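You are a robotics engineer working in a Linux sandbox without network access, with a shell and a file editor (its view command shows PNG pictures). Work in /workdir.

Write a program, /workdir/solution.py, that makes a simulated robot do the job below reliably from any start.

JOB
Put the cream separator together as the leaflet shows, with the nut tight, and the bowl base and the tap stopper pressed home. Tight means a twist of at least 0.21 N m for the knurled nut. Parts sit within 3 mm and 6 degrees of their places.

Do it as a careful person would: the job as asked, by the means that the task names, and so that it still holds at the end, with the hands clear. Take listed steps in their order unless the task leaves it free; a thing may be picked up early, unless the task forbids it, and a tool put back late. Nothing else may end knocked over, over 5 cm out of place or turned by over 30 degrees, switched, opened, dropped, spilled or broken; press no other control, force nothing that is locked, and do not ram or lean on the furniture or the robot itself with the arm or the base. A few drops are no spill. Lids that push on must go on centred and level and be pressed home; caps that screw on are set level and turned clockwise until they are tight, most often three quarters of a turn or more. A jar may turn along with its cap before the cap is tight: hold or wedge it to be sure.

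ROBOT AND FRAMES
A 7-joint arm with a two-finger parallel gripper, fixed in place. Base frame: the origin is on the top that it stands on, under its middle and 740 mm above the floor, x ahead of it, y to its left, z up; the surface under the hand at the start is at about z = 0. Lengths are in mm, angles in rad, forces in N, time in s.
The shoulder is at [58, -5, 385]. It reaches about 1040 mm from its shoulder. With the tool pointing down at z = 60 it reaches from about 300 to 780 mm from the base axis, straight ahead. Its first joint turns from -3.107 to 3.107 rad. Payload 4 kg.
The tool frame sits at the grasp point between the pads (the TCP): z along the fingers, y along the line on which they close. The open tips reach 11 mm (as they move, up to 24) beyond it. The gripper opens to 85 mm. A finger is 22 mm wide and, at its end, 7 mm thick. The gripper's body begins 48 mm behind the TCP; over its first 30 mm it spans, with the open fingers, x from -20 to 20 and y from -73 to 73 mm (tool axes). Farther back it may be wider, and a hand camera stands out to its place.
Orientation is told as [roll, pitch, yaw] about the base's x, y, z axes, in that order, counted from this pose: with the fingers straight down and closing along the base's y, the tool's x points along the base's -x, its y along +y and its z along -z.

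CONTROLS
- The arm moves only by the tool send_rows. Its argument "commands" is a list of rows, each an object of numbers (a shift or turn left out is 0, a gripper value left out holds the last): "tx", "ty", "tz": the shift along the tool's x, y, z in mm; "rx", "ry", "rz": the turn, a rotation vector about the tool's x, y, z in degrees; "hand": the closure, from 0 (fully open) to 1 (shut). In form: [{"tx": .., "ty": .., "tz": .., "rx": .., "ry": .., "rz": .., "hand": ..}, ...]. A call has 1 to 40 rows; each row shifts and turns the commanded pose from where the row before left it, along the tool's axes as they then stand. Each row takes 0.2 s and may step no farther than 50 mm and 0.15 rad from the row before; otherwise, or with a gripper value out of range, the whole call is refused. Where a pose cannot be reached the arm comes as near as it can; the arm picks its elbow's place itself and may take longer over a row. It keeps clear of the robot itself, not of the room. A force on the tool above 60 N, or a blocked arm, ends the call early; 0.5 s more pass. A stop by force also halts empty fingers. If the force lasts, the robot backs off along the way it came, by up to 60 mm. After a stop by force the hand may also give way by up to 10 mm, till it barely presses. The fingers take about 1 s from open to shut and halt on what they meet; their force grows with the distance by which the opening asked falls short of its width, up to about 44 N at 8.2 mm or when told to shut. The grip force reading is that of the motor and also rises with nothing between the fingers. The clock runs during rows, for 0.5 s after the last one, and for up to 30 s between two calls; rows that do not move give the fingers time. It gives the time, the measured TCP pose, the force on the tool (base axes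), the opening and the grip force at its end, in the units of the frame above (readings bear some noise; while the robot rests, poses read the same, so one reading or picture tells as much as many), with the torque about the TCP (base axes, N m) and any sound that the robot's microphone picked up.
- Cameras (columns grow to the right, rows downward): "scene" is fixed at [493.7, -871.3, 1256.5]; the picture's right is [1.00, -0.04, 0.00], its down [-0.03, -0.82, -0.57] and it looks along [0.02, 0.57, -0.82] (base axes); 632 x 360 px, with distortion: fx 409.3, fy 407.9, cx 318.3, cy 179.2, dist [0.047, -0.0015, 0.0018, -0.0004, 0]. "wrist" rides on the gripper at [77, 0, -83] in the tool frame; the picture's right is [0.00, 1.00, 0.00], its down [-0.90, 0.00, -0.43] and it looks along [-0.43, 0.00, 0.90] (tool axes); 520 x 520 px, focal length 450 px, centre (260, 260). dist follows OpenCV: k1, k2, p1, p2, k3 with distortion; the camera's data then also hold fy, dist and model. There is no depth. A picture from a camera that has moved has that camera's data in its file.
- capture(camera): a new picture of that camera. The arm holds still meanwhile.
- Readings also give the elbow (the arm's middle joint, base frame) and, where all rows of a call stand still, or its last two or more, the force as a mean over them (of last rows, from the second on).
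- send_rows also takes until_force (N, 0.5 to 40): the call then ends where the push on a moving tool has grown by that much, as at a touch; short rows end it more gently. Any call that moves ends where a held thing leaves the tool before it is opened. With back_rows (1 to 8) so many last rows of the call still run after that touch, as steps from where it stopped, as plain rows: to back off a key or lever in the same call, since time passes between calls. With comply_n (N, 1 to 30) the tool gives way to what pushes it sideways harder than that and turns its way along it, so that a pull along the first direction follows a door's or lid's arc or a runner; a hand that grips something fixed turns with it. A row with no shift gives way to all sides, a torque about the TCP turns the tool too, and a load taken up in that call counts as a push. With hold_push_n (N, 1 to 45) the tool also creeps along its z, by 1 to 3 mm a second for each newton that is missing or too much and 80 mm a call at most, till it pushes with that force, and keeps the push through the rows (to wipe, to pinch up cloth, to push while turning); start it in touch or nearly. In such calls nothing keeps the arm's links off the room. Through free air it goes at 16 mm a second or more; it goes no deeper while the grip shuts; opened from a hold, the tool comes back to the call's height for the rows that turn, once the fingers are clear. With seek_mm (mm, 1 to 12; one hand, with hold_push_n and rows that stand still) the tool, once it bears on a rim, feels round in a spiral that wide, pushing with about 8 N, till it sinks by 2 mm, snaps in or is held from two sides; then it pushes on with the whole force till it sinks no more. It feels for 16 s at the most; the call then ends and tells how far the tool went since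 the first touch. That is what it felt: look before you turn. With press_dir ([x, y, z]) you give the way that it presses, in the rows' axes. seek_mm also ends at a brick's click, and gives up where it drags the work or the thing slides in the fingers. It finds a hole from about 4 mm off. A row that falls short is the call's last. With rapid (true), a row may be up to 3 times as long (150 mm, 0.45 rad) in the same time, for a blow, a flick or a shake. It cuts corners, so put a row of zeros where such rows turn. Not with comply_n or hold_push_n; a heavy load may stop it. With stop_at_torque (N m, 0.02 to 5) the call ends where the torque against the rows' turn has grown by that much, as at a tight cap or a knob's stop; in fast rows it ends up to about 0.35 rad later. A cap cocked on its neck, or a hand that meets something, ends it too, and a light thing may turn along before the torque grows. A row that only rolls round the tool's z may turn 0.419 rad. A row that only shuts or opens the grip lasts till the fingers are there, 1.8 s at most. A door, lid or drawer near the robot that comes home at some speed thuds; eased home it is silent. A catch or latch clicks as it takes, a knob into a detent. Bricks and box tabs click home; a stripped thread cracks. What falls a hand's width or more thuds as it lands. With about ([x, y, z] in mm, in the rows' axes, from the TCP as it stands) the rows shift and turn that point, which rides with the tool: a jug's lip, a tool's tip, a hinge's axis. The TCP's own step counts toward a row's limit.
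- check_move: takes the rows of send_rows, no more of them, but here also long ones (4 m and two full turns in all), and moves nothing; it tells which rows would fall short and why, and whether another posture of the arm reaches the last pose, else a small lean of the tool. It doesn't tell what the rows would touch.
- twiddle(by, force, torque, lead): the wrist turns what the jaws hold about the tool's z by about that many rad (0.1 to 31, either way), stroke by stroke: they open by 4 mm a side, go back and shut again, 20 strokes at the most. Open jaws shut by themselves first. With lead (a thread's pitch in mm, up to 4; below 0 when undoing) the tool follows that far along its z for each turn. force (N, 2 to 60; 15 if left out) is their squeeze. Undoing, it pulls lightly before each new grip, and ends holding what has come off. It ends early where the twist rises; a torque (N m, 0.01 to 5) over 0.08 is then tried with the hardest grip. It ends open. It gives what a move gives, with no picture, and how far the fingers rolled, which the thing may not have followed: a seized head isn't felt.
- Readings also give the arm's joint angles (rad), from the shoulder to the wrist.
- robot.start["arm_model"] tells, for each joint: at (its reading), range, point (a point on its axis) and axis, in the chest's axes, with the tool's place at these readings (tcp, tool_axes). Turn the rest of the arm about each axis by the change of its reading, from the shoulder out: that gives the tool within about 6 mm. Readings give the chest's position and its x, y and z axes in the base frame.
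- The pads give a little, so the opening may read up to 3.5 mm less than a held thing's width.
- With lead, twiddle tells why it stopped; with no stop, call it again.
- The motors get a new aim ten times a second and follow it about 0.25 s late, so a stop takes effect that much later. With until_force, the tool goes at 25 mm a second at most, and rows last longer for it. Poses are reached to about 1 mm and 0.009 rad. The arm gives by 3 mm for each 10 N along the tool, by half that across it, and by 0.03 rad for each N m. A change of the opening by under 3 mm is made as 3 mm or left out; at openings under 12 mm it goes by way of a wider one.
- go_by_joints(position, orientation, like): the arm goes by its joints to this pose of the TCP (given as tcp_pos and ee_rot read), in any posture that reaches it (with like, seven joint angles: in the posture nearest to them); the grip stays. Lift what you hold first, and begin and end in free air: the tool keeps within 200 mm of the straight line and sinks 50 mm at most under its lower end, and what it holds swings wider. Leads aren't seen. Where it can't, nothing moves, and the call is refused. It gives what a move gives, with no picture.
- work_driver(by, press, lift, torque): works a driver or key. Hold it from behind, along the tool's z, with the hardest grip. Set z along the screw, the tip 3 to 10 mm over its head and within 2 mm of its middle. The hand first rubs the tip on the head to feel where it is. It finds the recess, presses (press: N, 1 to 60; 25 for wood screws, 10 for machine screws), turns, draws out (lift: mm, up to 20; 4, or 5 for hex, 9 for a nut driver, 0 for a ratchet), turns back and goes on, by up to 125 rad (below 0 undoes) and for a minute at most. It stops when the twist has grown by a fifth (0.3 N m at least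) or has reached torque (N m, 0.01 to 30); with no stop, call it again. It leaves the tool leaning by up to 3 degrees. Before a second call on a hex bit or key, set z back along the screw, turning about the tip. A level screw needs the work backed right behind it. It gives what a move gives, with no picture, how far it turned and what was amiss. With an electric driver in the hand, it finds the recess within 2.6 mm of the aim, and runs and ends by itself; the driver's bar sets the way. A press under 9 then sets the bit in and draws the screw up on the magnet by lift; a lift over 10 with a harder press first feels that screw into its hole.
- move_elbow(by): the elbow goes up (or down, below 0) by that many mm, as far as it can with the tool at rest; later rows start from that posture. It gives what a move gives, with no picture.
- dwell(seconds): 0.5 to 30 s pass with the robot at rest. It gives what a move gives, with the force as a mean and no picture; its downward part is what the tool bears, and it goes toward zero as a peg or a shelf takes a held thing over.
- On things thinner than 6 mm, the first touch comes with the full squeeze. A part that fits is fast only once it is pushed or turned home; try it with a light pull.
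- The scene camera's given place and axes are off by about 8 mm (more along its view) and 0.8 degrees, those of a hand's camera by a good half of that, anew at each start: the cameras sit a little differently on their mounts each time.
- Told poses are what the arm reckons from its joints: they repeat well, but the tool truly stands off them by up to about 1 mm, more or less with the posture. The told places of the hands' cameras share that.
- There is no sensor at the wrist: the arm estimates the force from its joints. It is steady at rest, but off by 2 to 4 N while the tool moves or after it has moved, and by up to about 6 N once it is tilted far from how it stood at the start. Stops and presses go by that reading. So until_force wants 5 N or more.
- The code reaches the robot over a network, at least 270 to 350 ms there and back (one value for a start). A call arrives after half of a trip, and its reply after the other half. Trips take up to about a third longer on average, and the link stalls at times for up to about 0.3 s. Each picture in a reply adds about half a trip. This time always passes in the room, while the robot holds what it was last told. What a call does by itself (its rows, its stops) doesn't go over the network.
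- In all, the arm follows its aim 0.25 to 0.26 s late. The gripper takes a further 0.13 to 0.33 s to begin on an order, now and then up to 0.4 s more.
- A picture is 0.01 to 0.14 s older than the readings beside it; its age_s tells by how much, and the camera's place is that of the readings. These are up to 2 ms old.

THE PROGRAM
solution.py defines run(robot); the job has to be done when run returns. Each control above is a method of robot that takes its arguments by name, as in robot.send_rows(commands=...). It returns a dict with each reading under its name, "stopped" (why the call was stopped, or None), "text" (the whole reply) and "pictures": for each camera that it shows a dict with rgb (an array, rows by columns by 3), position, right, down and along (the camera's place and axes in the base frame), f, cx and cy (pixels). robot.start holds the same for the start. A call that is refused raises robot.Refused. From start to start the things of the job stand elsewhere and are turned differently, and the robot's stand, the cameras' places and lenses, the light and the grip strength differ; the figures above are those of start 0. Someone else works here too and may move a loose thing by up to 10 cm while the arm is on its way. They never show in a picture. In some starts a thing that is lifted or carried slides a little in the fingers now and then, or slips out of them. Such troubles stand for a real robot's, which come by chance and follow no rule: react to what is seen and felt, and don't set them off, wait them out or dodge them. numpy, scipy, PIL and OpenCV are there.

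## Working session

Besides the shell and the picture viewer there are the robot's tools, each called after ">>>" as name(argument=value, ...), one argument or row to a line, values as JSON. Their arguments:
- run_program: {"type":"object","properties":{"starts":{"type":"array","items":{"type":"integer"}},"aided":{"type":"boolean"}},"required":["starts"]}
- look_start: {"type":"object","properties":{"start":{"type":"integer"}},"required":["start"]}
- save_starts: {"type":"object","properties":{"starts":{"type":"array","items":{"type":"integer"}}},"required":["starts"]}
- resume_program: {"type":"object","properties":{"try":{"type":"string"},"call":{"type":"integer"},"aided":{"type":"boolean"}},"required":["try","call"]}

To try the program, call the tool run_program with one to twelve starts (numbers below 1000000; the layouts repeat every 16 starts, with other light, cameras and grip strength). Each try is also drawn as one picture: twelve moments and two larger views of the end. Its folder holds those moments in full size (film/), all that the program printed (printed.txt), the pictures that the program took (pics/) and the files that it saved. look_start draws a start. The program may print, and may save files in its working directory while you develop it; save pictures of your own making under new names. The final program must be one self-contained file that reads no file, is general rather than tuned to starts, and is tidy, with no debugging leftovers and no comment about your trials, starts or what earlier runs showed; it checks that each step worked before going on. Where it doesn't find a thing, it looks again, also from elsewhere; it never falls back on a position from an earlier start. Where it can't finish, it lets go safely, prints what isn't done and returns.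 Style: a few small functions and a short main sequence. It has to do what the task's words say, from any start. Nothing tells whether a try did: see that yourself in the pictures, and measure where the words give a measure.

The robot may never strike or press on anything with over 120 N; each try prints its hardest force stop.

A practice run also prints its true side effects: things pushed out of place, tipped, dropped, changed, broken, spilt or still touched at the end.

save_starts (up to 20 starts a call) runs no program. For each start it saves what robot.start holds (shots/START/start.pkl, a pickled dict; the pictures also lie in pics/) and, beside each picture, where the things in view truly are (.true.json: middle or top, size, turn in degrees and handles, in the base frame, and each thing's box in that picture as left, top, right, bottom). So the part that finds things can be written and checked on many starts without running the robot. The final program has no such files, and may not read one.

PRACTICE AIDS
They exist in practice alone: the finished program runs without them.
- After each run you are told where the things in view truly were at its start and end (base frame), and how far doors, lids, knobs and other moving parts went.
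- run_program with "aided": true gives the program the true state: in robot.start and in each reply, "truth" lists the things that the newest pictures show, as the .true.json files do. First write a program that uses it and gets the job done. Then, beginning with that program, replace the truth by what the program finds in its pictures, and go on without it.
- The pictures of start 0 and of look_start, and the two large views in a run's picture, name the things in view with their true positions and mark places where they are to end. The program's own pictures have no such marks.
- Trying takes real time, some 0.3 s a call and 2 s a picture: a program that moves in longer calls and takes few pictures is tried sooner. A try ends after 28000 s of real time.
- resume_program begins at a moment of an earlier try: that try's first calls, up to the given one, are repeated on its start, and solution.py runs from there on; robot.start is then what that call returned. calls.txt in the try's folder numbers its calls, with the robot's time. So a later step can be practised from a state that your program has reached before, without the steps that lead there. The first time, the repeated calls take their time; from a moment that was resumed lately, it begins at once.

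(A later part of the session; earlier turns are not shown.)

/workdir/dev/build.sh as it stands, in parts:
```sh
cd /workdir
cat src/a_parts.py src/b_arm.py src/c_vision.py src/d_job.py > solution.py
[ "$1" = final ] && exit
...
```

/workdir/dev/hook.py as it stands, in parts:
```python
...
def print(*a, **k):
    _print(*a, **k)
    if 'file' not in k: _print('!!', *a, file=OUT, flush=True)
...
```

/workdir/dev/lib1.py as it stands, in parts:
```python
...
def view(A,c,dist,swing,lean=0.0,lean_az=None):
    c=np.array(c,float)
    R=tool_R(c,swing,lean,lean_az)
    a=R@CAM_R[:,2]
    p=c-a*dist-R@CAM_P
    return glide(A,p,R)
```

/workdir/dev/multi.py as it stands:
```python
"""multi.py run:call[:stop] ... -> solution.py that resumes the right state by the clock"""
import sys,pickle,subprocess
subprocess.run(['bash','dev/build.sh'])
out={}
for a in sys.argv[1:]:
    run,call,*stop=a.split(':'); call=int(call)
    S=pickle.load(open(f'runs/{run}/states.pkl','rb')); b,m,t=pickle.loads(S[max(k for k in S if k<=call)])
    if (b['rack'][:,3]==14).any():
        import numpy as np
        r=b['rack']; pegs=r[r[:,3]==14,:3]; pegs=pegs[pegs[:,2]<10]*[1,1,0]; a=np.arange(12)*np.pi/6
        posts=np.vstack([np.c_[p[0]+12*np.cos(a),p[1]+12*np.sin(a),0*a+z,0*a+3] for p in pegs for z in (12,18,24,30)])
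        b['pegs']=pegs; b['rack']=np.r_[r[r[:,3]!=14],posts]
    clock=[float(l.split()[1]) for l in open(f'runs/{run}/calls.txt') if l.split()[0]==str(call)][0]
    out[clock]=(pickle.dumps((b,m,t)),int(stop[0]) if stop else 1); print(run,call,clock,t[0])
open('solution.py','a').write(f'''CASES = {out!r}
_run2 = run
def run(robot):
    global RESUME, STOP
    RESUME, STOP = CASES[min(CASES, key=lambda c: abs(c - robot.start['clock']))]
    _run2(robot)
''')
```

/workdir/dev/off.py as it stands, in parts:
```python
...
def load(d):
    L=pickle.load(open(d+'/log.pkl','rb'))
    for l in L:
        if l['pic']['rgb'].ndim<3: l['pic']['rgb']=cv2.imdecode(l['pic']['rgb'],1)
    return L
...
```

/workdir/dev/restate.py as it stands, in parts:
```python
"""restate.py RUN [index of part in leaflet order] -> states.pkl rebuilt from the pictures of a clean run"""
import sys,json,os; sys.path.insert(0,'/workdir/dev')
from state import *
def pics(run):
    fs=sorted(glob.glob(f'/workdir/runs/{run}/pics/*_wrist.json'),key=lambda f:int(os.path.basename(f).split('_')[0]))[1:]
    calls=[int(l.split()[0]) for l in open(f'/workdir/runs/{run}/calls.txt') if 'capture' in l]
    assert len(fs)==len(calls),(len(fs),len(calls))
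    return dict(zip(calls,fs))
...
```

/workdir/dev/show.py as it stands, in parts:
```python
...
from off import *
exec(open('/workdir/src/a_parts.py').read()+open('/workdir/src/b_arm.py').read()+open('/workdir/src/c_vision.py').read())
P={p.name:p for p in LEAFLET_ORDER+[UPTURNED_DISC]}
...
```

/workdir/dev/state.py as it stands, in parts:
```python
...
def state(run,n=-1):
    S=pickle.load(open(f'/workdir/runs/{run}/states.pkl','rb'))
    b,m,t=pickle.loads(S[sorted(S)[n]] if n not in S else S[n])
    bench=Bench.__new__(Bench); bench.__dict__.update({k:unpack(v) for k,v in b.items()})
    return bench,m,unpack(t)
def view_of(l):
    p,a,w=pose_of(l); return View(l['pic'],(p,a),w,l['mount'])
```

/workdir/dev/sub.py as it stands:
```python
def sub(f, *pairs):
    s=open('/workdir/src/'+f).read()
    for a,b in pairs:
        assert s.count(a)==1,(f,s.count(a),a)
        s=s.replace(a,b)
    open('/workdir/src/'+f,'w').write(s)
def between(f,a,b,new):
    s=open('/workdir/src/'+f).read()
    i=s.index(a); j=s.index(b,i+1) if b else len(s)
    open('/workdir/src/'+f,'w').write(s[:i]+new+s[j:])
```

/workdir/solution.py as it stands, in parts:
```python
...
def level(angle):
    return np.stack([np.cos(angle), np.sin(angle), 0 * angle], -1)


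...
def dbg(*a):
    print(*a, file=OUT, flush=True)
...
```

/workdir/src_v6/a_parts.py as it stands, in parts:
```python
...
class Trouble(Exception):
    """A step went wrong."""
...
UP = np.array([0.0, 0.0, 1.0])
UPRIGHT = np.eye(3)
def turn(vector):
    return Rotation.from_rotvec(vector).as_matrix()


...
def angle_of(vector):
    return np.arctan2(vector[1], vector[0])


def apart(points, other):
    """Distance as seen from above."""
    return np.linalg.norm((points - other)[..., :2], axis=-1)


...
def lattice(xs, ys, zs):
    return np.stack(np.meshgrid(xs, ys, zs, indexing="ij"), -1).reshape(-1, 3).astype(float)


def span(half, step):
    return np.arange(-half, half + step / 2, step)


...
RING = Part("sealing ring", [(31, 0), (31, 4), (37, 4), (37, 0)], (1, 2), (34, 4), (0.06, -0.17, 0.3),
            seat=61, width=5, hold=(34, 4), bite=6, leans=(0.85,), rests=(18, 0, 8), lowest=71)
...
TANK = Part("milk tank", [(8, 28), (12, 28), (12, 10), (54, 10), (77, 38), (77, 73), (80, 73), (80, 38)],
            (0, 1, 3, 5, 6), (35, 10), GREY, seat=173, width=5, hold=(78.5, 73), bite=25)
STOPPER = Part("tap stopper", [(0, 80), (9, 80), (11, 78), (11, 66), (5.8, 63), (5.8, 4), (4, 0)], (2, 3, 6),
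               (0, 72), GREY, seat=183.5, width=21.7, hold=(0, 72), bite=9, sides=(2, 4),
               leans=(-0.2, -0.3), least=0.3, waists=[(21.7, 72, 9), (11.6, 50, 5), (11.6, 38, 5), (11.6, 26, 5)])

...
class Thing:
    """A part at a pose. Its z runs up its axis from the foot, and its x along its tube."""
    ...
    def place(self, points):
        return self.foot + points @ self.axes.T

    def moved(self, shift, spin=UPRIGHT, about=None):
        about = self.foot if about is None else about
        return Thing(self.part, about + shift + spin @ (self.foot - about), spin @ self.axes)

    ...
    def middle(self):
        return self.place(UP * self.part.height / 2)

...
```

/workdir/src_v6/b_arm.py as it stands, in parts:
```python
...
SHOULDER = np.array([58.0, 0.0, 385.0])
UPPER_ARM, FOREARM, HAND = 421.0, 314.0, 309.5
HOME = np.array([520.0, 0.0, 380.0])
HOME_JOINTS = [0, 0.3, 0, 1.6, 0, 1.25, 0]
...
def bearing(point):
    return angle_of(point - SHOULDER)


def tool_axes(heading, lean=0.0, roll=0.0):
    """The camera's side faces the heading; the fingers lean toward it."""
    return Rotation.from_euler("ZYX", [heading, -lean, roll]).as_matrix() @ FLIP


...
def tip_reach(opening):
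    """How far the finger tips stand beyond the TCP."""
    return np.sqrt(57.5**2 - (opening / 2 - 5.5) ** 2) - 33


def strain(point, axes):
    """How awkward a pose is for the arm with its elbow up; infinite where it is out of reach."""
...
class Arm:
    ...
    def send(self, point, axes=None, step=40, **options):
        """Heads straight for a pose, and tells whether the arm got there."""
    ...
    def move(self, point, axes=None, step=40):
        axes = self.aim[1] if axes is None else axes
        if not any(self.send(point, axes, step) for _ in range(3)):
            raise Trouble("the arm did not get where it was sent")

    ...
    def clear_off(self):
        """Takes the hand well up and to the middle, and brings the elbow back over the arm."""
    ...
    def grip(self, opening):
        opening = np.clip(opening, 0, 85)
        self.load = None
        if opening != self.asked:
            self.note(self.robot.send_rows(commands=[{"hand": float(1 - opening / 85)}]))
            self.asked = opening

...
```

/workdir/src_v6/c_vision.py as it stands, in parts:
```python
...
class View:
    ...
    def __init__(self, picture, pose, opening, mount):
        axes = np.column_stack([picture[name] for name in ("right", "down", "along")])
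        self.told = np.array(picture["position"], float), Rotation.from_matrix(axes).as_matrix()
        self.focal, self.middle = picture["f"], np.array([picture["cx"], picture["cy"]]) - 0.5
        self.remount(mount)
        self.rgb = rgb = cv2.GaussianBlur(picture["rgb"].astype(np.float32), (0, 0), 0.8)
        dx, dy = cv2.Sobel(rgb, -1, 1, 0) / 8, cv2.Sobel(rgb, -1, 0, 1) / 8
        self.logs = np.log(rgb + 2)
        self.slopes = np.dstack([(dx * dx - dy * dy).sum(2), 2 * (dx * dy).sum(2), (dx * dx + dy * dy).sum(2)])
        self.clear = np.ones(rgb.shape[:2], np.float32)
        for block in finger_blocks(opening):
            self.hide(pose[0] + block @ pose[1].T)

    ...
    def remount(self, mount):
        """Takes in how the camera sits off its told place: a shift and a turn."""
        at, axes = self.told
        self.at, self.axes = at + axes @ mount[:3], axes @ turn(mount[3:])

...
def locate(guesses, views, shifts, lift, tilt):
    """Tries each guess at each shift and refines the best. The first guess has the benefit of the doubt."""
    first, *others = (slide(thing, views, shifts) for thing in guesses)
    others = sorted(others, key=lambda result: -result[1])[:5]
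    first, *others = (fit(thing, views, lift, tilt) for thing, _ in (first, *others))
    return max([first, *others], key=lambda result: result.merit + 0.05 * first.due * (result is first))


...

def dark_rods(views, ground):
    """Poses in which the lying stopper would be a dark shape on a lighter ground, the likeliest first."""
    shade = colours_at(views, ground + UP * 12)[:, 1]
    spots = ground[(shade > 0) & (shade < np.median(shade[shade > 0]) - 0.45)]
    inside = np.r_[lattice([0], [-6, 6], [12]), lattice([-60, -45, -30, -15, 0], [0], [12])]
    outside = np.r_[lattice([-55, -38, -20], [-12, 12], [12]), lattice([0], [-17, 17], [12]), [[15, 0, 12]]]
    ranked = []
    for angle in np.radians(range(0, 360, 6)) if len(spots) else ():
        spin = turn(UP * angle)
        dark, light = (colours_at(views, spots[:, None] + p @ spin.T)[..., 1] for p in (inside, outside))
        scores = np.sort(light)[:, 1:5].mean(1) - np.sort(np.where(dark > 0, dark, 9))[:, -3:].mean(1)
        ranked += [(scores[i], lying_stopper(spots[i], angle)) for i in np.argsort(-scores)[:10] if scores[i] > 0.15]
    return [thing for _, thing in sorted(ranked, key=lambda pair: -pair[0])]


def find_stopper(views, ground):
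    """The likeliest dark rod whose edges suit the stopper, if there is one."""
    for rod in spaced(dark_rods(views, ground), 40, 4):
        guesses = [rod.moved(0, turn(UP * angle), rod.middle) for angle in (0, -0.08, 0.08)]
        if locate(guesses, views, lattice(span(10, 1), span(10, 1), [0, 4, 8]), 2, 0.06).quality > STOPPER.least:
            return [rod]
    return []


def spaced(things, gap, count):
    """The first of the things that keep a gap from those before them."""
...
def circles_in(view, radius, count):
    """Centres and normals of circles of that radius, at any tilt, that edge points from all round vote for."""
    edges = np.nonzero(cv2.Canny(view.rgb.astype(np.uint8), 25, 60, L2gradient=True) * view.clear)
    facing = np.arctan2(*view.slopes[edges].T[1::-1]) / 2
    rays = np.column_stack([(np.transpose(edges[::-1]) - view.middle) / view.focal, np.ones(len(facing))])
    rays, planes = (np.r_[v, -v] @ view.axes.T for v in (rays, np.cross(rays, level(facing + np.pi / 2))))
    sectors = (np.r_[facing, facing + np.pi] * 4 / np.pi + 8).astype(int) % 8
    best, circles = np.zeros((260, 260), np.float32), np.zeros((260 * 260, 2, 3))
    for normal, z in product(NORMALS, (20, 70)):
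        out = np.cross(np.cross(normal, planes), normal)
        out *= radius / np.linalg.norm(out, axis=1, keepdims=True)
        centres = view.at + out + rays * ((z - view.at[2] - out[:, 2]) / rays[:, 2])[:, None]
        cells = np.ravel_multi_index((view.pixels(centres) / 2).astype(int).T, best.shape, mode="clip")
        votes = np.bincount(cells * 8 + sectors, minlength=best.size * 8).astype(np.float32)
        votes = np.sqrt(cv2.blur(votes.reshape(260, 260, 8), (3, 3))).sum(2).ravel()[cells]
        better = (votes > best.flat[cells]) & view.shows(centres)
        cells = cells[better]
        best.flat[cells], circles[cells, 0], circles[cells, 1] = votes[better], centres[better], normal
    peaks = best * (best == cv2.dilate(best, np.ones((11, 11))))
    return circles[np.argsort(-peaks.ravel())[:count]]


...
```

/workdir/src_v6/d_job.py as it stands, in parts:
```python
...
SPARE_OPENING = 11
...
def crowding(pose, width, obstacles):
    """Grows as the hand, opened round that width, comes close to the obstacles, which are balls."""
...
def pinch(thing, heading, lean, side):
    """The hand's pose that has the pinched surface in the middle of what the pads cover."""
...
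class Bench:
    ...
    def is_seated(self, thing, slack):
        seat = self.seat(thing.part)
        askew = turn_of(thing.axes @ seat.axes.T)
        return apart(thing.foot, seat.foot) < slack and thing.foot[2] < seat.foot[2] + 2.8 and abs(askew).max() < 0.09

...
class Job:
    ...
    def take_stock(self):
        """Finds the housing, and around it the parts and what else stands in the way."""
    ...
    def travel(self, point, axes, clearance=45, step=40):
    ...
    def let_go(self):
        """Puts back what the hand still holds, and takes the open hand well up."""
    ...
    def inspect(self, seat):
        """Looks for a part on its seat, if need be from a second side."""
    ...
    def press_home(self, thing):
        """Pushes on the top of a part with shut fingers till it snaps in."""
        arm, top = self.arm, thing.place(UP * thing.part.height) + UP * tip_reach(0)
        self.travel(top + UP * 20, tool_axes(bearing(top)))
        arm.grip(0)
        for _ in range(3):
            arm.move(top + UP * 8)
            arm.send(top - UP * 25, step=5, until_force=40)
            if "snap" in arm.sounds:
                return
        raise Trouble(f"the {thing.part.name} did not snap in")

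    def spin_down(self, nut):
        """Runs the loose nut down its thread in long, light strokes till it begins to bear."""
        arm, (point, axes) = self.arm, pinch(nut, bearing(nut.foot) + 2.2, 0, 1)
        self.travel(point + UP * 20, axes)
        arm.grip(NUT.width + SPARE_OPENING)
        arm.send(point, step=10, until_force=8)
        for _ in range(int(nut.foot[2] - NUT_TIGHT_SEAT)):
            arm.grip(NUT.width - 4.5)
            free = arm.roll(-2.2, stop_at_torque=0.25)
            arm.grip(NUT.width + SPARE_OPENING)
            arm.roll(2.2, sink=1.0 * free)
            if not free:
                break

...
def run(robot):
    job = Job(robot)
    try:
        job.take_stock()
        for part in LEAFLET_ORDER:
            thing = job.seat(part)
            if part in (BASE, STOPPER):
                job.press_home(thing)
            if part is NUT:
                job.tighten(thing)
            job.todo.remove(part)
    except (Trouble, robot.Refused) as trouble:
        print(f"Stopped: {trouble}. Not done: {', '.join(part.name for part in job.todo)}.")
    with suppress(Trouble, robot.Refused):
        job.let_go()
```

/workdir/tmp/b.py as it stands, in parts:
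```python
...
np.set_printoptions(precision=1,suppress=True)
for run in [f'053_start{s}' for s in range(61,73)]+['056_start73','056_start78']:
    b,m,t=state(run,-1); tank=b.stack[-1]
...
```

```bash
cd /workdir && grep -h -A0 "askew" runs/05[0-9]*/dev.txt runs/06*/dev.txt | sed 's/.*q=[0-9.]*\/\([0-9.]*\).*at=\(.*\)/\1 \2/' | sort -n | head -16
cat > tmp/k.py <<'E'
import sys; sys.path.insert(0,'/workdir/dev')
from restate import *
import state as st
np.set_printoptions(precision=0,suppress=True)
src=open('/workdir/src/c_vision.py').read(); i=src.index('def dark_rods'); j=src.index('def find_stopper')
exec(src[i:j].replace('return [thing for _, thing in sorted(ranked, key=lambda pair: -pair[0])]','return sorted(ranked, key=lambda pair: -pair[0])'))
def table(h):
    t = h.place(lattice(np.arange(-270, 320, 2.5), span(620, 2.5), [0])) * [1, 1, 0]
    return t[(apart(t, SHOULDER) > 160) & (apart(t, h.foot) > 75)]
for s in map(int,sys.argv[1:]):
    run=f'061_start{s}' if s>84 else f'053_start{s}'; b,m,t=state(run,0); L=load('/workdir/runs/'+run)
    idx=[i for i,l in enumerate(L) if l['name']=='look_down_on bowl base' and l['mount'].any()][:8]
    V=[view_of(L[i]) for i in idx]; T=table(b.housing)
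    for v in V: v.remount(m)
    for th in b.loose:
        if th.part is not STOPPER and th.part.radius>11 and th.part is not RING: T=T[apart(T,th.foot)>th.part.radius+5]
    R=dark_rods(V,T[::2]); sc={id(t):c for c,t in R}; out=[]
    for rod in spaced([t for _,t in R],40,4):
        g=[rod.moved(0, turn(UP * angle), rod.middle) for angle in (0, -0.08, 0.08)]
        f=locate(g, V, lattice(span(10, 1), span(10, 1), [0, 4, 8]), 2, 0.06)
        out.append(f"{rod.middle[:2]} c={sc[id(rod)]:.2f} q={f.quality:.2f}/{f.due}")
    print(s,' | '.join(out),flush=True)
E
python3 tmp/k.py 85 86 87 88 89 90 91 92 94 95 96 > tmp/o1.txt & python3 tmp/k.py 61 62 63 64 65 66 67 68 69 70 71 72 > tmp/o2.txt; wait; cat tmp/o1.txt tmp/o2.txt
```

```text
--
--
--
--
--
--
--
--
--
--
--
--
--
--
--
--
85 [ 522. -294.] c=0.91 q=0.72/302 | [962. 430.] c=0.47 q=0.28/194 | [922. 424.] c=0.39 q=0.56/287 | [863. 483.] c=0.38 q=0.37/193
86 [ 165. -307.] c=0.50 q=0.64/273 | [861. 479.] c=0.40 q=0.27/159 | [ 156. -207.] c=0.39 q=0.13/286 | [976. 439.] c=0.39 q=0.25/169
87 [ 266. -390.] c=0.66 q=0.30/182 | [865. 479.] c=0.42 q=0.32/163 | [960. 428.] c=0.41 q=0.27/169 | [909. 437.] c=0.38 q=0.50/281
88 [328. -88.] c=0.70 q=0.71/475 | [862. 484.] c=0.44 q=0.41/193 | [954. 427.] c=0.43 q=0.28/197 | [ 156. -232.] c=0.41 q=0.14/371
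89 [ 174. -327.] c=0.65 q=0.67/296 | [ 166. -201.] c=0.47 q=0.13/295 | [916. 429.] c=0.47 q=0.36/289 | [957. 423.] c=0.46 q=0.34/201
90 [ 176. -380.] c=0.47 q=0.69/219 | [859. 485.] c=0.43 q=0.24/186 | [912. 434.] c=0.43 q=0.43/287 | [954. 426.] c=0.42 q=0.20/206
91 [ 307. -473.] c=0.66 q=0.64/142 | [963. 430.] c=0.50 q=0.27/169 | [861. 486.] c=0.42 q=0.38/188 | [919. 427.] c=0.41 q=0.54/286
92 [ 311. -473.] c=0.66 q=0.64/141 | [963. 430.] c=0.47 q=0.29/171 | [864. 482.] c=0.41 q=0.40/196 | [ 198. -222.] c=0.40 q=0.12/422
94 [928. 395.] c=0.48 q=0.31/176 | [ 185. -367.] c=0.44 q=0.38/202 | [838. 437.] c=0.40 q=0.24/158 | [880. 395.] c=0.40 q=0.37/262
95 [ 159. -249.] c=0.64 q=0.64/307 | [865. 482.] c=0.47 q=0.35/162 | [963. 431.] c=0.45 q=0.27/170 | [ 202. -171.] c=0.39 q=0.15/425
96 [ 211. -288.] c=0.57 q=0.64/340 | [962. 429.] c=0.46 q=0.27/194 | [856. 488.] c=0.40 q=0.33/168 | [895. 450.] c=0.36 q=0.46/242
61 [ 210. -354.] c=0.83 q=0.50/196 | [858. 485.] c=0.47 q=0.23/188 | [963. 431.] c=0.43 q=0.24/175 | [920. 426.] c=0.41 q=0.39/282
62 [ 184. -381.] c=0.47 q=0.48/245 | [391. 243.] c=0.41 q=0.09/140 | [927. 395.] c=0.40 q=0.41/164 | [ 110. -281.] c=0.38 q=0.12/311
63 [ 158. -249.] c=0.53 q=0.66/315 | [861. 485.] c=0.39 q=0.40/189 | [ 200. -173.] c=0.39 q=0.14/432 | [960. 428.] c=0.39 q=0.25/194
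64 [ 206. -300.] c=0.72 q=0.56/304 | [860. 487.] c=0.43 q=0.41/197 | [961. 429.] c=0.43 q=0.31/172 | [ 175. -200.] c=0.40 q=0.15/319
65 [ 126. -252.] c=0.75 q=0.72/269 | [962. 430.] c=0.48 q=0.26/179 | [860. 486.] c=0.37 q=0.39/187 | [994. 458.] c=0.35 q=0.32/121
66 [307. -89.] c=0.59 q=0.68/264 | [455. 938.] c=0.42 q=0.35/278 | [375. 985.] c=0.40 q=0.19/212 | [519. 938.] c=0.35 q=0.20/214
67 [ 207. -320.] c=0.71 q=0.60/303 | [ 180. -180.] c=0.64 q=0.11/408 | [860. 486.] c=0.48 q=0.22/188 | [915. 430.] c=0.46 q=0.35/269
68 [ 216. -361.] c=0.57 q=0.60/253 | [961. 428.] c=0.42 q=0.31/173 | [ 214. -237.] c=0.42 q=0.15/420 | [1009.  473.] c=0.35 q=0.36/124
69 [ 521. -295.] c=0.79 q=0.74/302 | [982. 450.] c=0.45 q=0.31/121 | [864. 484.] c=0.41 q=0.40/159 | [914. 433.] c=0.41 q=0.41/279
70 [ 166. -306.] c=0.53 q=0.63/274 | [963. 430.] c=0.48 q=0.37/194 | [ 158. -208.] c=0.46 q=0.11/296 | [922. 424.] c=0.41 q=0.59/256
71 [ 266. -392.] c=0.81 q=0.36/130 | [962. 429.] c=0.48 q=0.29/172 | [863. 482.] c=0.37 q=0.37/186 | [ 184. -230.] c=0.37 q=0.13/401
72 [325. -87.] c=0.65 q=0.34/543 | [963. 430.] c=0.48 q=0.28/195 | [862. 485.] c=0.47 q=0.40/193 | [911. 436.] c=0.44 q=0.44/292
```

```bash
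cd /workdir && grep -h " askew" runs/0[3-6][0-9]*/dev.txt | sed 's/.*askew \(NONE \)*q=[0-9.]*\/\([0-9.]*\).*at=\(.*\)/\2 \1 \3/' | sort -n | awk '$1>0.15 && $1<0.56' | cut -c1-90 | head -50; echo; grep -h -A400 "== tap stopper" runs/0[4-6][0-9]*/dev.txt | grep -E " (loose|seated) q" | sed 's/.* \(loose\|seated\) q=[0-9.]*\/\([0-9.]*\).*/\2 \1/' | sort -n | head -12
```

```text
0.20 NONE  [962.9 413.2  16.7] 
0.33  [835.9 510.6   2.8] 
0.39 NONE  [955.3 -74.2  17.9] 
0.47  [391.7 -60.4  15.6] 
0.53  [ 362.3 -105.1    4.6] 
0.54  [ 305.8 -428.4   12.9] 
0.55  [ 207.7 -167.4    5.4] 

0.46 seated
0.47 seated
0.48 loose
0.49 loose
0.51 loose
0.51 seated
0.52 seated
0.55 seated
0.55 seated
0.56 loose
0.56 seated
0.57 seated
```

```bash
cd /workdir && sed -n '/== bowl hood/,/== knurled/p' runs/061_start89/dev.txt | cut -c1-200; echo; sed -n '/== bowl hood/,/== knurled/p' runs/061_start90/dev.txt | cut -c1-200; echo; grep -B4 -A14 -m1 "FAILED" runs/061_start88/dev.txt | cut -c1-200
```

```text
== bowl hood #291 t=560.1 real=932 cpu=67
  [65] #294 loose q=0.84/0.84 d=[-0.  0. -0.] turn=[-0. -0. -0.] at=[749.  40.   0.] 
!! bowl hood: the fingers missed it
  [67] #306 seated NONE q=0.28/0.28 d=[ 0.3 -0.1  6.8] turn=[-0.5  0.5 -0. ] at=[512.6  44.   72.1] 
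  [69] #311 seated NONE q=0.31/0.31 d=[-0.2  0.2  7.4] turn=[-0.4 -0.3  0. ] at=[513.1  44.3  72.6] 
loose 8/8 owl hood[676  10   0]
  [78] #332 loose q=0.87/0.87 d=[-0.   0.2 -0. ] turn=[-0.  0.  0.] at=[676.   10.5  -0. ] 
  picked cost=0.4 swing=0.76 lean=0.00 side=1 hold=68 w=41.6
  [79] #339 held q=0.68/0.76 d=[ 1.2 -0.8 -0.1] turn=[0. 0. 0.] at=[514.2  43.9 166.9] 
    #341 send [7] p=[512.1, 45.9, 144.0] F=[0.6, 0.1, 1.3] w=41.6    stopped in row 11: force
  lowered ok swing=0.15 lean=0.00 dz=-0.1 miss=[0.8 0.5]
  [81] #349 seated q=0.79/0.81 d=[ 0.1  0.6 -0.1] turn=[-0.1  0.1 -0. ] at=[512.9  45.2  65.1] 
== knurled nut #349 t=694.7 real=1091 cpu=108

== bowl hood #285 t=549.5 real=869 cpu=59
  [64] #289 loose q=0.77/0.77 d=[ 0.2 -0.   0. ] turn=[-0.  0. -0.] at=[835.9 123.6  -0. ] 
    #293 send [] p=[829.2, 122.6, 106.7] F=[1.5, 0.0, -1.1] w=32.8    stopped in row 4: the held thing left the tool
!! bowl hood: it slipped out of the fingers
  [66] #302 seated NONE q=0.24/0.30 d=[-4.6  1.9 -1. ] turn=[ 4.3 -1.6 -0.1] at=[509.7  52.7  64.1] 
  [68] #307 seated NONE q=0.25/0.27 d=[ 2.5 -2.3 -6. ] turn=[-3.7 -0.1  0. ] at=[514.9  39.1  59.1] 
loose 8/8 owl hood[843 121   0]
  [77] #328 loose q=0.77/0.77 d=[0.  0.2 0. ] turn=[-0.  0. -0.] at=[842.8 121.3  -0. ] 
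  picked cost=1.2 swing=0.13 lean=0.45 side=1 hold=68 w=42.1
    #333 send [] p=[834.8, 118.4, 166.4] F=[1.3, -0.7, -0.5] w=32.8    stopped in row 4: the held thing left the tool
!! bowl hood: it slipped out of the fingers
  [79] #342 seated NONE q=0.26/0.27 d=[ 3.   0.2 -5.7] turn=[-1.9 -3.3 -0. ] at=[519.2  43.6  59.4] 
  [81] #347 seated NONE q=0.28/0.28 d=[-0.2  0.2  7.6] turn=[-0.3  0.3 -0. ] at=[511.7  45.5  72.6] 
loose 8/8 owl hood[839 123   0]
  [90] #368 loose q=0.80/0.80 d=[ 0.1  0.1 -0. ] turn=[0. 0. 0.] at=[839.5 122.7  -0. ] 
  picked cost=1.3 swing=-0.39 lean=0.45 side=1 hold=68 w=41.7
  [91] #376 held q=0.83/0.83 d=[-0.5 -0.6 -0. ] turn=[0. 0. 0.] at=[512.3  45.  166.7] 
    #379 send [7] p=[506.5, 48.4, 147.6] F=[1.3, -0.2, -0.1] w=41.7    stopped in row 11: force
  lowered ok swing=-0.35 lean=0.45 dz=0.1 miss=[0.3 0.5]
  [93] #386 seated q=0.81/0.81 d=[0.6 0.6 0.4] turn=[-0.1  0.2 -0. ] at=[512.7  46.3  65.4] 
== knurled nut #386 t=783.4 real=1129 cpu=132

  [76] #378 loose q=0.74/0.74 d=[ 0.3  0.1 -0.1] turn=[-0.  -0.   1.1] at=[656.6 117.8  -0.2] 
  picked cost=7.8 swing=-0.74 lean=-0.30 side=1 hold=41.5 w=4.5
  [77] #385 held q=0.44/0.56 d=[-2.9 -3.   0. ] turn=[-0.  0. -0.] at=[509.7  44.4 168.8] 
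    #387 send [7] p=[570.6, 52.3, 125.8] F=[-0.4, 0.0, 0.0] w=4.5    stopped in row 11: force
  lowered FAILED swing=1.45 lean=-0.31 dz=6.6 miss=[ 0.  -0.4]
  [78] #389 held q=0.39/0.47 d=[0. 0. 0.] turn=[0. 0. 0.] at=[513.1  45.3 169.8] 
    #392 send [7] p=[569.2, 53.4, 124.9] F=[-1.0, -0.2, -1.3] w=4.5    stopped in row 11: force
  lowered FAILED swing=1.45 lean=-0.30 dz=5.7 miss=[-1.8  0.8]
  [79] #394 held q=0.37/0.45 d=[0. 0. 0.] turn=[0. 0. 0.] at=[511.3  47.7 170.3] 
    #397 send [7] p=[571.6, 51.8, 125.8] F=[-1.0, -0.9, 0.5] w=4.5    stopped in row 11: force
  lowered FAILED swing=1.45 lean=-0.30 dz=6.6 miss=[-1.1 -0.5]
  [80] #399 held q=0.42/0.49 d=[ 0.1  4.1 -0. ] turn=[ 0. -0. -0.] at=[514.2  50.7 169.2] 
    #401 send [7] p=[571.7, 50.7, 125.9] F=[-0.9, -0.2, -1.6] w=4.5    stopped in row 11: force
  lowered FAILED swing=1.46 lean=-0.30 dz=6.7 miss=[0.6 0.3]
  [81] #403 held q=0.37/0.42 d=[0. 0. 0.] turn=[0. 0. 0.] at=[514.2  48.9 169.1] 
    #406 send [7] p=[568.6, 49.3, 119.3] F=[-0.5, -0.7, 1.0] w=4.5    stopped in row 11: force
  lowered ok swing=1.45 lean=-0.31 dz=0.1 miss=[-0.3 -0.2]
  [83] #414 seated q=0.74/0.76 d=[ 1.   0.4 -1. ] turn=[ 0.4 -0.1 -0.6] at=[513.8  46.8  70.2] 
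== cream spout #414 t=856.5 real=1999 cpu=76
```

```bash
cd /workdir && cat > tmp/a.py <<'E'
import sys; sys.path.insert(0,'/workdir/dev')
from sub import *
sub('a_parts.py',('leans=(-0.2, -0.3), least=0.3,','leans=(-0.2, -0.3), least=0.4,'))
sub('b_arm.py',('''HOME = np.array''','''REACH = 880
HOME = np.array'''))
sub('c_vision.py',
 ('''        self.rgb = rgb = cv2.GaussianBlur(picture["rgb"].astype(np.float32), (0, 0), 0.8)
''','''        rgb = cv2.GaussianBlur(picture["rgb"].astype(np.float32), (0, 0), 0.8)
'''),
 ('''        self.logs = np.log(rgb + 2)
''','''        self.logs, self.edges = np.log(rgb + 2), cv2.Canny(rgb.astype(np.uint8), 25, 60, L2gradient=True)
'''),
 ('''np.nonzero(cv2.Canny(view.rgb.astype(np.uint8), 25, 60, L2gradient=True) * view.clear)''','''np.nonzero(view.edges * view.clear)'''),
 ('''    """The likeliest dark rod whose edges suit the stopper, if there is one."""
    for rod in spaced(dark_rods(views, ground), 40, 4):''','''    """The likeliest dark rod within the hand's reach whose edges suit the stopper, if there is one."""
    for rod in spaced(dark_rods(views, ground[apart(ground, SHOULDER) < REACH]), 40, 4):'''),
 ('''2, 0.06).quality > STOPPER.least:''','''2, 0.06).quality > 0.22:'''))
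sub('d_job.py',
 ('''        """Pushes on the top of a part with shut fingers till it snaps in."""''','''        """Pushes on the top of a part with shut fingers, harder each time, till it snaps in."""'''),
 ('''        for _ in range(3):
            arm.move(top + UP * 8)
            arm.send(top - UP * 25, step=5, until_force=40)
            if "snap" in arm.sounds:
                return
''','''        for force in (20, 30, 40, 40, 40):
            arm.move(top + UP * 8)
            arm.send(top - UP * 25, step=5, until_force=force)
            if "snap" in arm.sounds:
                return
'''),
 ('''    def spin_down(self, nut):''','''    def centre_tank(self):
        """Draws back a tank that has slid aside within its play, with fingers that shut where its rim belongs."""
        arm, seat = self.arm, self.bench.seat(TANK)
        for attempt in range(4):
            tank = self.inspect(seat)
            if tank is None:
                break
            if self.bench.is_seated(tank, slack=1.8 + 0.3 * attempt):
                return
            headings = angle_of(tank.foot - seat.foot) + np.array([0.5, -0.5]) * np.pi
            point, axes = min((pinch(seat, heading, 0, side) for heading in headings for side in (1, -1)),
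                              key=lambda pose: strain(*pose) + crowding(pose, TANK.width, self.bench.leaflet))
            self.travel(point, axes)
            arm.grip(2 * SPARE_OPENING)
            if arm.send(point, step=10, until_force=8):
                arm.grip(0)
                arm.grip(2 * SPARE_OPENING)
        raise Trouble("the milk tank does not sit in the middle")

    def spin_down(self, nut):'''),
 ('''            job.todo.remove(part)
    except (Trouble, robot.Refused) as trouble:
        print(f"Stopped: {trouble}. Not done: {', '.join(part.name for part in job.todo)}.")
''','''            job.todo.remove(part)
        job.centre_tank()
    except (Trouble, robot.Refused) as trouble:
        print(f"Stopped: {trouble}. Parts not done: {', '.join(part.name for part in job.todo) or 'no others'}.")
'''))
E
python3 tmp/a.py; awk 'length>120' src/*.py
cat > dev/presstest.py <<'E'
def truth(tag):
    r = SPY.capture(camera='scene')
    dbg(tag, JOB.arm.point, ' '.join(f"{x['name'][-7:]}{np.array(x['centre'])}" for x in r['truth'] if x['name'] in ('milk spout','cream spout','float chamber','milk tank','tap stopper','motor housing','housing','cream separator housing')), 'q', np.array(JOB.arm.reply['joint angles']))
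def _run(robot):
    job = Job(robot); job.take_stock(); arm = job.arm; b = job.bench
    st = Thing(STOPPER, np.array([512.4, 47., 182.1]), UPRIGHT); b.stack.append(st); job.todo = []
    dbg([x['name'] for x in SPY.capture(camera='scene')['truth']])
    truth('before')
    top = st.place(UP * 80) + UP * tip_reach(0)
    job.travel(top + UP * 20, tool_axes(bearing(top))); truth('above'); arm.grip(0); truth('shut')
    for force in (20, 30, 40):
        arm.move(top + UP * 8); truth('up')
        arm.send(top - UP * 25, step=5, until_force=force); truth(f'pressed {force}')
    arm.grip(arm.opening + SPARE_OPENING); truth('opened')
    arm.clear_off(); truth('off')
    job.centre_tank(); truth('centred')
    for off in ([3, 0, 0], [0, -3, 0], [-2.5, 2.5, 0]):
        seat = b.seat(TANK).moved(np.array(off, float))
        point, axes = min((pinch(seat, angle_of(off) + h, 0, side) for h in (1.57, -1.57) for side in (1, -1)), key=lambda pose: strain(*pose))
        job.travel(point, axes); arm.grip(22); arm.move(point); arm.grip(0); arm.grip(22); truth(f'spoilt {off}')
        job.centre_tank(); truth('centred')
    job.let_go()
E
python3 dev/multi.py 061_start87:554 && cat dev/presstest.py >> solution.py && python3 -c "import solution"; rm -f dev.txt; sed -n 552,563p runs/061_start87/calls.txt
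```

```text
061_start87 554 1232.9 ('P', 'tap stopper')
552 1230.3 s capture
553 1232.3 s send_rows
554 1232.9 s capture
555 1235.7 s send_rows
556 1237.5 s send_rows
557 1238.8 s send_rows
558 1241.5 s send_rows
559 1243.1 s send_rows
560 1245.1 s send_rows
561 1246.7 s send_rows
562 1249.2 s send_rows
```

>>> resume_program(
  try="061_start87",
  call=554,
  aided=true,
)

```text
start 87: the program crashed; ended at 1410 s after 106 calls; force stops 0; side effects: none; picture: runs/062_start87/film.png
truly, at the start (base frame, mm): sealing ring middle [339.0, -425.0, 20.0], turned 46.0 degrees; milk distributor middle [608.0, 3.0, 28.0], turned -140.0 degrees; bowl disc middle [396.0, -372.0, 27.0], turned 46.0 degrees; bowl disc middle [450.0, -316.0, 27.0], turned 46.0 degrees; bowl disc middle [504.0, -259.0, 27.0], turned 46.0 degrees; bowl disc middle [558.0, -203.0, 27.0], turned 46.0 degrees; bowl disc middle [341.0, -320.0, 27.0], turned 46.0 degrees; bowl disc middle [395.0, -263.0, 27.0], turned 46.0 degrees; bowl disc middle [449.0, -207.0, 27.0], turned 46.0 degrees; top disc middle [503.0, -150.0, 31.0], turned 46.0 degrees; bowl hood middle [761.0, 34.0, 34.0], turned -11.0 degrees; milk spout middle [613.0, 196.0, 21.0], turned 32.0 degrees; cream spout middle [670.0, 377.0, 23.0], turned 56.0 degrees; float chamber middle [408.0, -43.0, 19.0], turned -6.0 degrees; float middle [841.0, 239.0, 12.0], turned 39.0 degrees; milk tank middle [236.0, -164.0, 37.0], turned 79.0 degrees
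truly, at the end (base frame, mm): milk spout middle [506.0, 19.0, 92.0], turned 167.0 degrees; cream spout middle [537.0, 62.0, 128.0], turned -60.0 degrees; float chamber middle [513.0, 47.0, 162.0], turned 13.0 degrees; milk tank middle [513.0, 48.0, 210.0], turned 86.0 degrees; tap stopper middle [513.0, 48.0, 223.0], turned 112.0 degrees; cream separator leaflet middle [316.0, 240.0, 133.0], turned 48.0 degrees
Traceback (most recent call last):
  File "solution.py", line 1602, in run
    _run2(robot)
    ~~~~~^^^^^^^
  File "solution.py", line 1593, in run
    _run(SPY)
    ~~~~^^^^^
  File "solution.py", line 1623, in _run
    job.centre_tank(); truth('centred')
    ~~~~~~~~~~~~~~~^^
  File "solution.py", line 1405, in centre_tank
    raise Trouble("the milk tank does not sit in the middle")
<run_path>.Trouble: the milk tank does not sit in the middle
```

```bash
cd /workdir; cat runs/062_start87/dev.txt | cut -c1-260
```

```text
['milk spout', 'cream spout', 'float chamber', 'milk tank', 'tap stopper', 'cream separator leaflet', 'draining board']
before [494.7  -1.4 329.4] k spout[505.  18.  92.] m spout[538.  61. 128.] chamber[512.  47. 162.] lk tank[513.  47. 210.] stopper[513.  47. 223.] q [-0.7  0.6 -1.1  1.6  0.6  1.3 -0.4]
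above [513.1  47.3 307.1] k spout[505.  18.  92.] m spout[538.  61. 128.] chamber[512.  47. 162.] lk tank[513.  47. 210.] stopper[513.  47. 223.] q [-0.5  0.7 -1.   1.6  0.6  1.2 -0.5]
shut [512.8  46.9 307.4] k spout[505.  18.  92.] m spout[538.  61. 128.] chamber[512.  47. 162.] lk tank[513.  47. 210.] stopper[513.  47. 223.] q [-0.5  0.7 -1.   1.6  0.6  1.2 -0.5]
up [512.1  46.7 294.2] k spout[505.  18.  92.] m spout[538.  61. 128.] chamber[512.  47. 162.] lk tank[513.  47. 210.] stopper[513.  47. 223.] q [-0.5  0.7 -1.   1.6  0.6  1.2 -0.6]
    #9 send [20] p=[513.3, 46.8, 287.3] F=[-1.1, -0.4, 1.3] w=0.0    stopped in row 5: force
pressed 20 [513.3  46.8 287.3] k spout[505.  18.  92.] m spout[538.  61. 128.] chamber[513.  47. 162.] lk tank[513.  47. 210.] stopper[513.  47. 223.] q [-0.5  0.7 -1.   1.6  0.6  1.2 -0.6]
up [511.4  46.5 293.7] k spout[505.  18.  92.] m spout[538.  61. 128.] chamber[513.  47. 162.] lk tank[513.  47. 210.] stopper[513.  47. 223.] q [-0.5  0.7 -1.   1.6  0.6  1.2 -0.6]
    #13 send [30] p=[511.5, 46.3, 287.0] F=[-1.9, -0.9, 1.4] w=0.0    stopped in row 6: force
pressed 30 [511.5  46.3 287. ] k spout[505.  18.  92.] m spout[538.  61. 128.] chamber[513.  47. 162.] lk tank[513.  47. 210.] stopper[513.  47. 223.] q [-0.5  0.7 -1.   1.6  0.6  1.2 -0.6]
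up [512.6  48.1 293.5] k spout[505.  18.  92.] m spout[538.  61. 128.] chamber[513.  47. 162.] lk tank[513.  47. 210.] stopper[513.  47. 223.] q [-0.5  0.7 -1.   1.6  0.6  1.2 -0.5]
    #17 send [40] p=[512.7, 48.2, 286.9] F=[-3.7, -1.1, 2.3] w=0.0    stopped in row 7: force
pressed 40 [512.7  48.2 286.9] k spout[505.  18.  92.] m spout[538.  61. 128.] chamber[513.  47. 162.] lk tank[513.  47. 210.] stopper[513.  47. 223.] q [-0.5  0.7 -1.   1.6  0.6  1.2 -0.5]
opened [513.2  47.2 287.6] k spout[505.  18.  92.] m spout[538.  61. 128.] chamber[513.  48. 162.] lk tank[513.  49. 210.] stopper[513.  49. 223.] q [-0.5  0.7 -1.   1.6  0.6  1.2 -0.5]
off [519.8  -1.1 379.3] k spout[505.  18.  92.] m spout[538.  61. 128.] chamber[513.  48. 162.] lk tank[513.  49. 210.] stopper[513.  49. 223.] q [-0.6  0.6 -1.   1.4  0.5  1.4 -0.4]
  [1] #28 seated q=0.90/0.90 d=[-0.2  2.8 -0. ] turn=[ 0.  -0.1 -0. ] at=[512.5  48.8 172.8] err [-0.6 -0.2 -0.7] tilt 0
  [3] #39 seated q=0.86/0.87 d=[ 1.7 -2.4  0.1] turn=[ 0.1 -0.1 -0. ] at=[514.4  43.7 172.9] err [-0.7 -0.4 -0.6] tilt 0
  [5] #49 seated q=0.89/0.89 d=[-5.3 -2.9 -0.2] turn=[ 0. -0.  0.] at=[507.1  43.1 172.6] err [-0.9  0.  -0.9] tilt 0
  [7] #59 seated q=0.90/0.90 d=[-1.8 -0.5 -0.1] turn=[ 0.  -0.1  0. ] at=[510.7  45.4 172.7] err [-0.3 -0.6 -0.8] tilt 0
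centred [526.8   2.1 399.2] k spout[504.  18.  92.] m spout[536.  59. 128.] chamber[512.  46. 162.] lk tank[511.  46. 210.] stopper[511.  46. 223.] q [-0.6  0.6 -1.1  1.4  0.5  1.5 -0.3]
spoilt [3, 0, 0] [436.9  46.4 245.2] k spout[507.  18.  92.] m spout[538.  61. 128.] chamber[513.  49. 162.] lk tank[514.  50. 210.] stopper[514.  50. 223.] q [-0.7  0.8 -1.4  1.9  0.9  1.2  0.5]
  [9] #72 seated q=0.83/0.83 d=[0.8 3.9 0.3] turn=[ 0.  -0.2  0. ] at=[513.6  49.9 173.1] err [-0.6 -0.1 -0.4] tilt 0
  [11] #82 seated q=0.90/0.90 d=[-2.8 -1.4 -0.1] turn=[-0.  -0.1 -0. ] at=[509.8  44.6 172.7] err [-0.3 -0.4 -0.8] tilt 0
  [13] #92 seated q=0.88/0.88 d=[-4.   2.5  0.1] turn=[ 0.  -0.2  0. ] at=[508.7  48.4 172.9] err [-0.5 -0.6 -0.6] tilt 0
  [15] #102 seated q=0.90/0.90 d=[-0.4  2.6 -0.1] turn=[ 0.1 -0.1 -0. ] at=[512.1  48.7 172.7] err [-0.9 -0.4 -0.8] tilt 0
end #106 t=1410.3 real=1934 cpu=11
```

```bash
cd /workdir && cat > tmp/a.py <<'E'
import sys; sys.path.insert(0,'/workdir/dev')
from sub import *
sub('d_job.py',
 ('''        for force in (20, 30, 40, 40, 40):
            arm.move(top + UP * 8)
            arm.send(top - UP * 25, step=5, until_force=force)
            if "snap" in arm.sounds:
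''','''        arm.move(top + UP * 8)
        for force in (20, 30, 40, 40, 40):
            arm.send(top - UP * 25, step=5, until_force=force)
            arm.move(top + UP * 8)
            if "snap" in arm.sounds:
'''))
between('d_job.py','    def centre_tank','    def spin_down','''    def centre_tank(self):
        """Sees that the tank has not slid aside within its play, and pushes it back with one finger if it has."""
        arm, seat = self.arm, self.bench.seat(TANK)
        for attempt in range(4):
            tank = self.inspect(seat)
            if tank is None:
                break
            if self.bench.is_seated(tank, slack=1.8 + 0.25 * attempt):
                return
            aside = angle_of(tank.foot - seat.foot)
            point, axes = min((pinch(seat, aside - side * np.pi / 2, 0, side) for side in (1, -1)),
                              key=lambda pose: strain(*pose) + crowding(pose, TANK.width, self.bench.leaflet))
            self.travel(point, axes)
            arm.grip(24)
            if arm.send(point, step=10, until_force=8):
                arm.move(point - level(aside) * (arm.opening - 3) / 2, step=2)
                arm.move(point)
        raise Trouble("the milk tank does not sit in the middle")

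''')
E
python3 tmp/a.py; cat > dev/presstest.py <<'E'
def truth(tag):
    r = SPY.capture(camera='scene')
    dbg(tag, JOB.arm.point, ' '.join(f"{x['name'][-7:]}{np.array(x['centre'])}" for x in r['truth'] if x['name'] in ('milk spout','cream spout','float chamber','milk tank')))
def _run(robot):
    job = Job(robot); job.take_stock(); arm = job.arm; b = job.bench
    st = Thing(STOPPER, np.array([512.4, 47., 182.1]), UPRIGHT); b.stack.append(st); job.todo = []
    truth('before'); arm.sounds = 'snap'
    job.press_home(st); truth('pressed')
    job.centre_tank(); truth('centred')
    for off in ([3.5, 0, 0], [0, -3.5, 0], [-2.5, 2.5, 0], [2, 4, 0], [-3, -3, 0]):
        seat = b.seat(TANK).moved(np.array(off, float)); aside = angle_of(off) + np.pi
        point, axes = min((pinch(seat, aside - side * np.pi / 2, 0, side) for side in (1, -1)), key=lambda pose: strain(*pose))
        job.travel(point, axes); arm.grip(24); arm.move(point); arm.move(point - level(aside) * (arm.opening - 3) / 2, step=2); arm.move(point); truth(f'spoilt {off}')
        try: job.centre_tank()
        except Trouble as t: dbg(t)
        truth('centred')
    job.let_go()
E
python3 - <<'E'
import sys; sys.path.insert(0,'/workdir/dev')
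from state import *
t=Thing(TANK,np.array([500.,0,173]),UPRIGHT)
for side in (1,-1): print(pinch(t,0.5-side*np.pi/2,0,side)[0]-t.foot, 78.5*level(0.5))
E
python3 dev/multi.py 061_start87:554 && cat dev/presstest.py >> solution.py && python3 -c "import solution"; rm -f dev.txt
```

```text
[-68.89 -37.63  72.42] [68.89 37.63  0.  ]
[-68.89 -37.63  72.42] [68.89 37.63  0.  ]
061_start87 554 1232.9 ('P', 'tap stopper')
```

```bash
cd /workdir && sed -i 's|aside - side \* np.pi / 2|aside + side * np.pi / 2|' src/d_job.py dev/presstest.py && python3 dev/multi.py 061_start87:554 && cat dev/presstest.py >> solution.py && python3 -c "import solution"; rm -f dev.txt; grep -c "aside + side" solution.py
```

```text
061_start87 554 1232.9 ('P', 'tap stopper')
2
```

>>> resume_program(
  try="061_start87",
  call=554,
  aided=true,
)

```text
start 87: the program ran to its end; ended at 1397 s after 110 calls; force stops 0; side effects: none; picture: runs/063_start87/film.png
truly, at the start (base frame, mm): sealing ring middle [339.0, -425.0, 20.0], turned 46.0 degrees; milk distributor middle [608.0, 3.0, 28.0], turned -140.0 degrees; bowl disc middle [396.0, -372.0, 27.0], turned 46.0 degrees; bowl disc middle [450.0, -316.0, 27.0], turned 46.0 degrees; bowl disc middle [504.0, -259.0, 27.0], turned 46.0 degrees; bowl disc middle [558.0, -203.0, 27.0], turned 46.0 degrees; bowl disc middle [341.0, -320.0, 27.0], turned 46.0 degrees; bowl disc middle [395.0, -263.0, 27.0], turned 46.0 degrees; bowl disc middle [449.0, -207.0, 27.0], turned 46.0 degrees; top disc middle [503.0, -150.0, 31.0], turned 46.0 degrees; bowl hood middle [761.0, 34.0, 34.0], turned -11.0 degrees; milk spout middle [613.0, 196.0, 21.0], turned 32.0 degrees; cream spout middle [670.0, 377.0, 23.0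], turned 56.0 degrees; float chamber middle [408.0, -43.0, 19.0], turned -6.0 degrees; float middle [841.0, 239.0, 12.0], turned 39.0 degrees; milk tank middle [236.0, -164.0, 37.0], turned 79.0 degrees
truly, at the end (base frame, mm): milk spout middle [505.0, 18.0, 92.0], turned 165.0 degrees; cream spout middle [538.0, 61.0, 128.0], turned -60.0 degrees; float chamber middle [512.0, 45.0, 162.0], turned 10.0 degrees; milk tank middle [512.0, 45.0, 210.0], turned 79.0 degrees; tap stopper middle [512.0, 45.0, 223.0], turned 105.0 degrees; cream separator leaflet middle [316.0, 240.0, 133.0], turned 48.0 degrees
```

```bash
cd /workdir; cat $(ls -d runs/06*_start87 | tail -1)/dev.txt | cut -c1-200
```

```text
before [494.7  -1.4 329.4] k spout[505.  18.  92.] m spout[538.  61. 128.] chamber[512.  47. 162.] lk tank[513.  47. 210.]
    #5 send [20] p=[513.1, 47.6, 287.0] F=[-1.7, 0.0, 2.7] w=0.0    stopped in row 5: force
pressed [511.8  46.5 294.8] k spout[505.  18.  92.] m spout[538.  61. 128.] chamber[513.  47. 162.] lk tank[513.  47. 210.]
  [1] #13 seated q=0.89/0.90 d=[-0.2  0.9 -0.1] turn=[-0. -0. -0.] at=[512.2  46.8 172.7] err [-0.8 -0.1 -0.8] tilt 0
centred [526.    1.8 398.7] k spout[505.  18.  92.] m spout[538.  61. 128.] chamber[513.  47. 162.] lk tank[513.  47. 210.]
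spoilt [3.5, 0, 0] [437.2  45.  244.8] k spout[505.  18.  92.] m spout[538.  61. 128.] chamber[513.  47. 162.] lk tank[514.  47. 210.]
  [3] #27 seated q=0.89/0.89 d=[ 1.2  0.9 -0.2] turn=[ 0. -0. -0.] at=[513.7  46.9 172.7] err [-0.4 -0.1 -0.8] tilt 0
centred [526.8   1.2 398.9] k spout[505.  18.  92.] m spout[538.  61. 128.] chamber[513.  47. 162.] lk tank[514.  47. 210.]
spoilt [0, -3.5, 0] [512.3 120.7 246. ] k spout[505.  18.  92.] m spout[538.  61. 128.] chamber[513.  45. 162.] lk tank[514.  44. 210.]
  [5] #39 seated q=0.90/0.90 d=[ 0.7 -2.6  0.2] turn=[ 0.  -0.1  0. ] at=[513.3  43.4 173. ] err [-0.8 -0.6 -0.5] tilt 0
  [7] #49 seated q=0.90/0.90 d=[ 0.4 -1.5 -0. ] turn=[ 0.  -0.1  0. ] at=[513.   44.5 172.8] err [-0.1 -0.5 -0.7] tilt 0
centred [526.3   1.  399. ] k spout[505.  18.  92.] m spout[538.  61. 128.] chamber[513.  45. 162.] lk tank[513.  45. 210.]
spoilt [-2.5, 2.5, 0] [565.6  -6.6 244.6] k spout[505.  18.  92.] m spout[538.  61. 128.] chamber[513.  45. 162.] lk tank[512.  47. 210.]
  [9] #61 seated q=0.90/0.90 d=[-1.   0.5 -0.1] turn=[-0.  -0.1  0. ] at=[511.5  46.5 172.7] err [-0.5 -0.5 -0.8] tilt 0
centred [526.5   1.3 399. ] k spout[505.  18.  92.] m spout[538.  61. 128.] chamber[513.  45. 162.] lk tank[512.  47. 210.]
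spoilt [2, 4, 0] [479.5 -20.6 245.9] k spout[505.  18.  92.] m spout[538.  61. 128.] chamber[513.  48. 162.] lk tank[513.  49. 210.]
  [11] #73 seated q=0.89/0.89 d=[ 0.6  2.9 -0.1] turn=[-0. -0. -0.] at=[513.   48.9 172.8] err [ 0.  -0.1 -0.7] tilt 0
  [13] #83 seated q=0.90/0.90 d=[-0.5 -0.7  0.1] turn=[ 0.  -0.1 -0. ] at=[512.   45.4 173. ] err [-1.   0.3 -0.5] tilt 0
centred [526.3   2.1 398.6] k spout[505.  18.  92.] m spout[538.  61. 128.] chamber[513.  47. 162.] lk tank[513.  45. 210.]
spoilt [-3, -3, 0] [565.   98.1 245.1] k spout[505.  18.  92.] m spout[538.  61. 128.] chamber[512.  45. 162.] lk tank[511.  44. 210.]
  [15] #95 seated q=0.88/0.88 d=[-2.  -2.3  0.3] turn=[ 0.  -0.2 -0. ] at=[510.7  43.6 173.1] err [-0.4 -0.4 -0.4] tilt 0
  [17] #105 seated q=0.90/0.90 d=[-0.7 -0.8 -0.1] turn=[ 0.  -0.1 -0. ] at=[511.8  45.2 172.7] err [-0.2  0.2 -0.8] tilt 0
centred [526.4   2.3 398.3] k spout[505.  18.  92.] m spout[538.  61. 128.] chamber[512.  45. 162.] lk tank[512.  45. 210.]
end #110 t=1397.2 real=168 cpu=11
```

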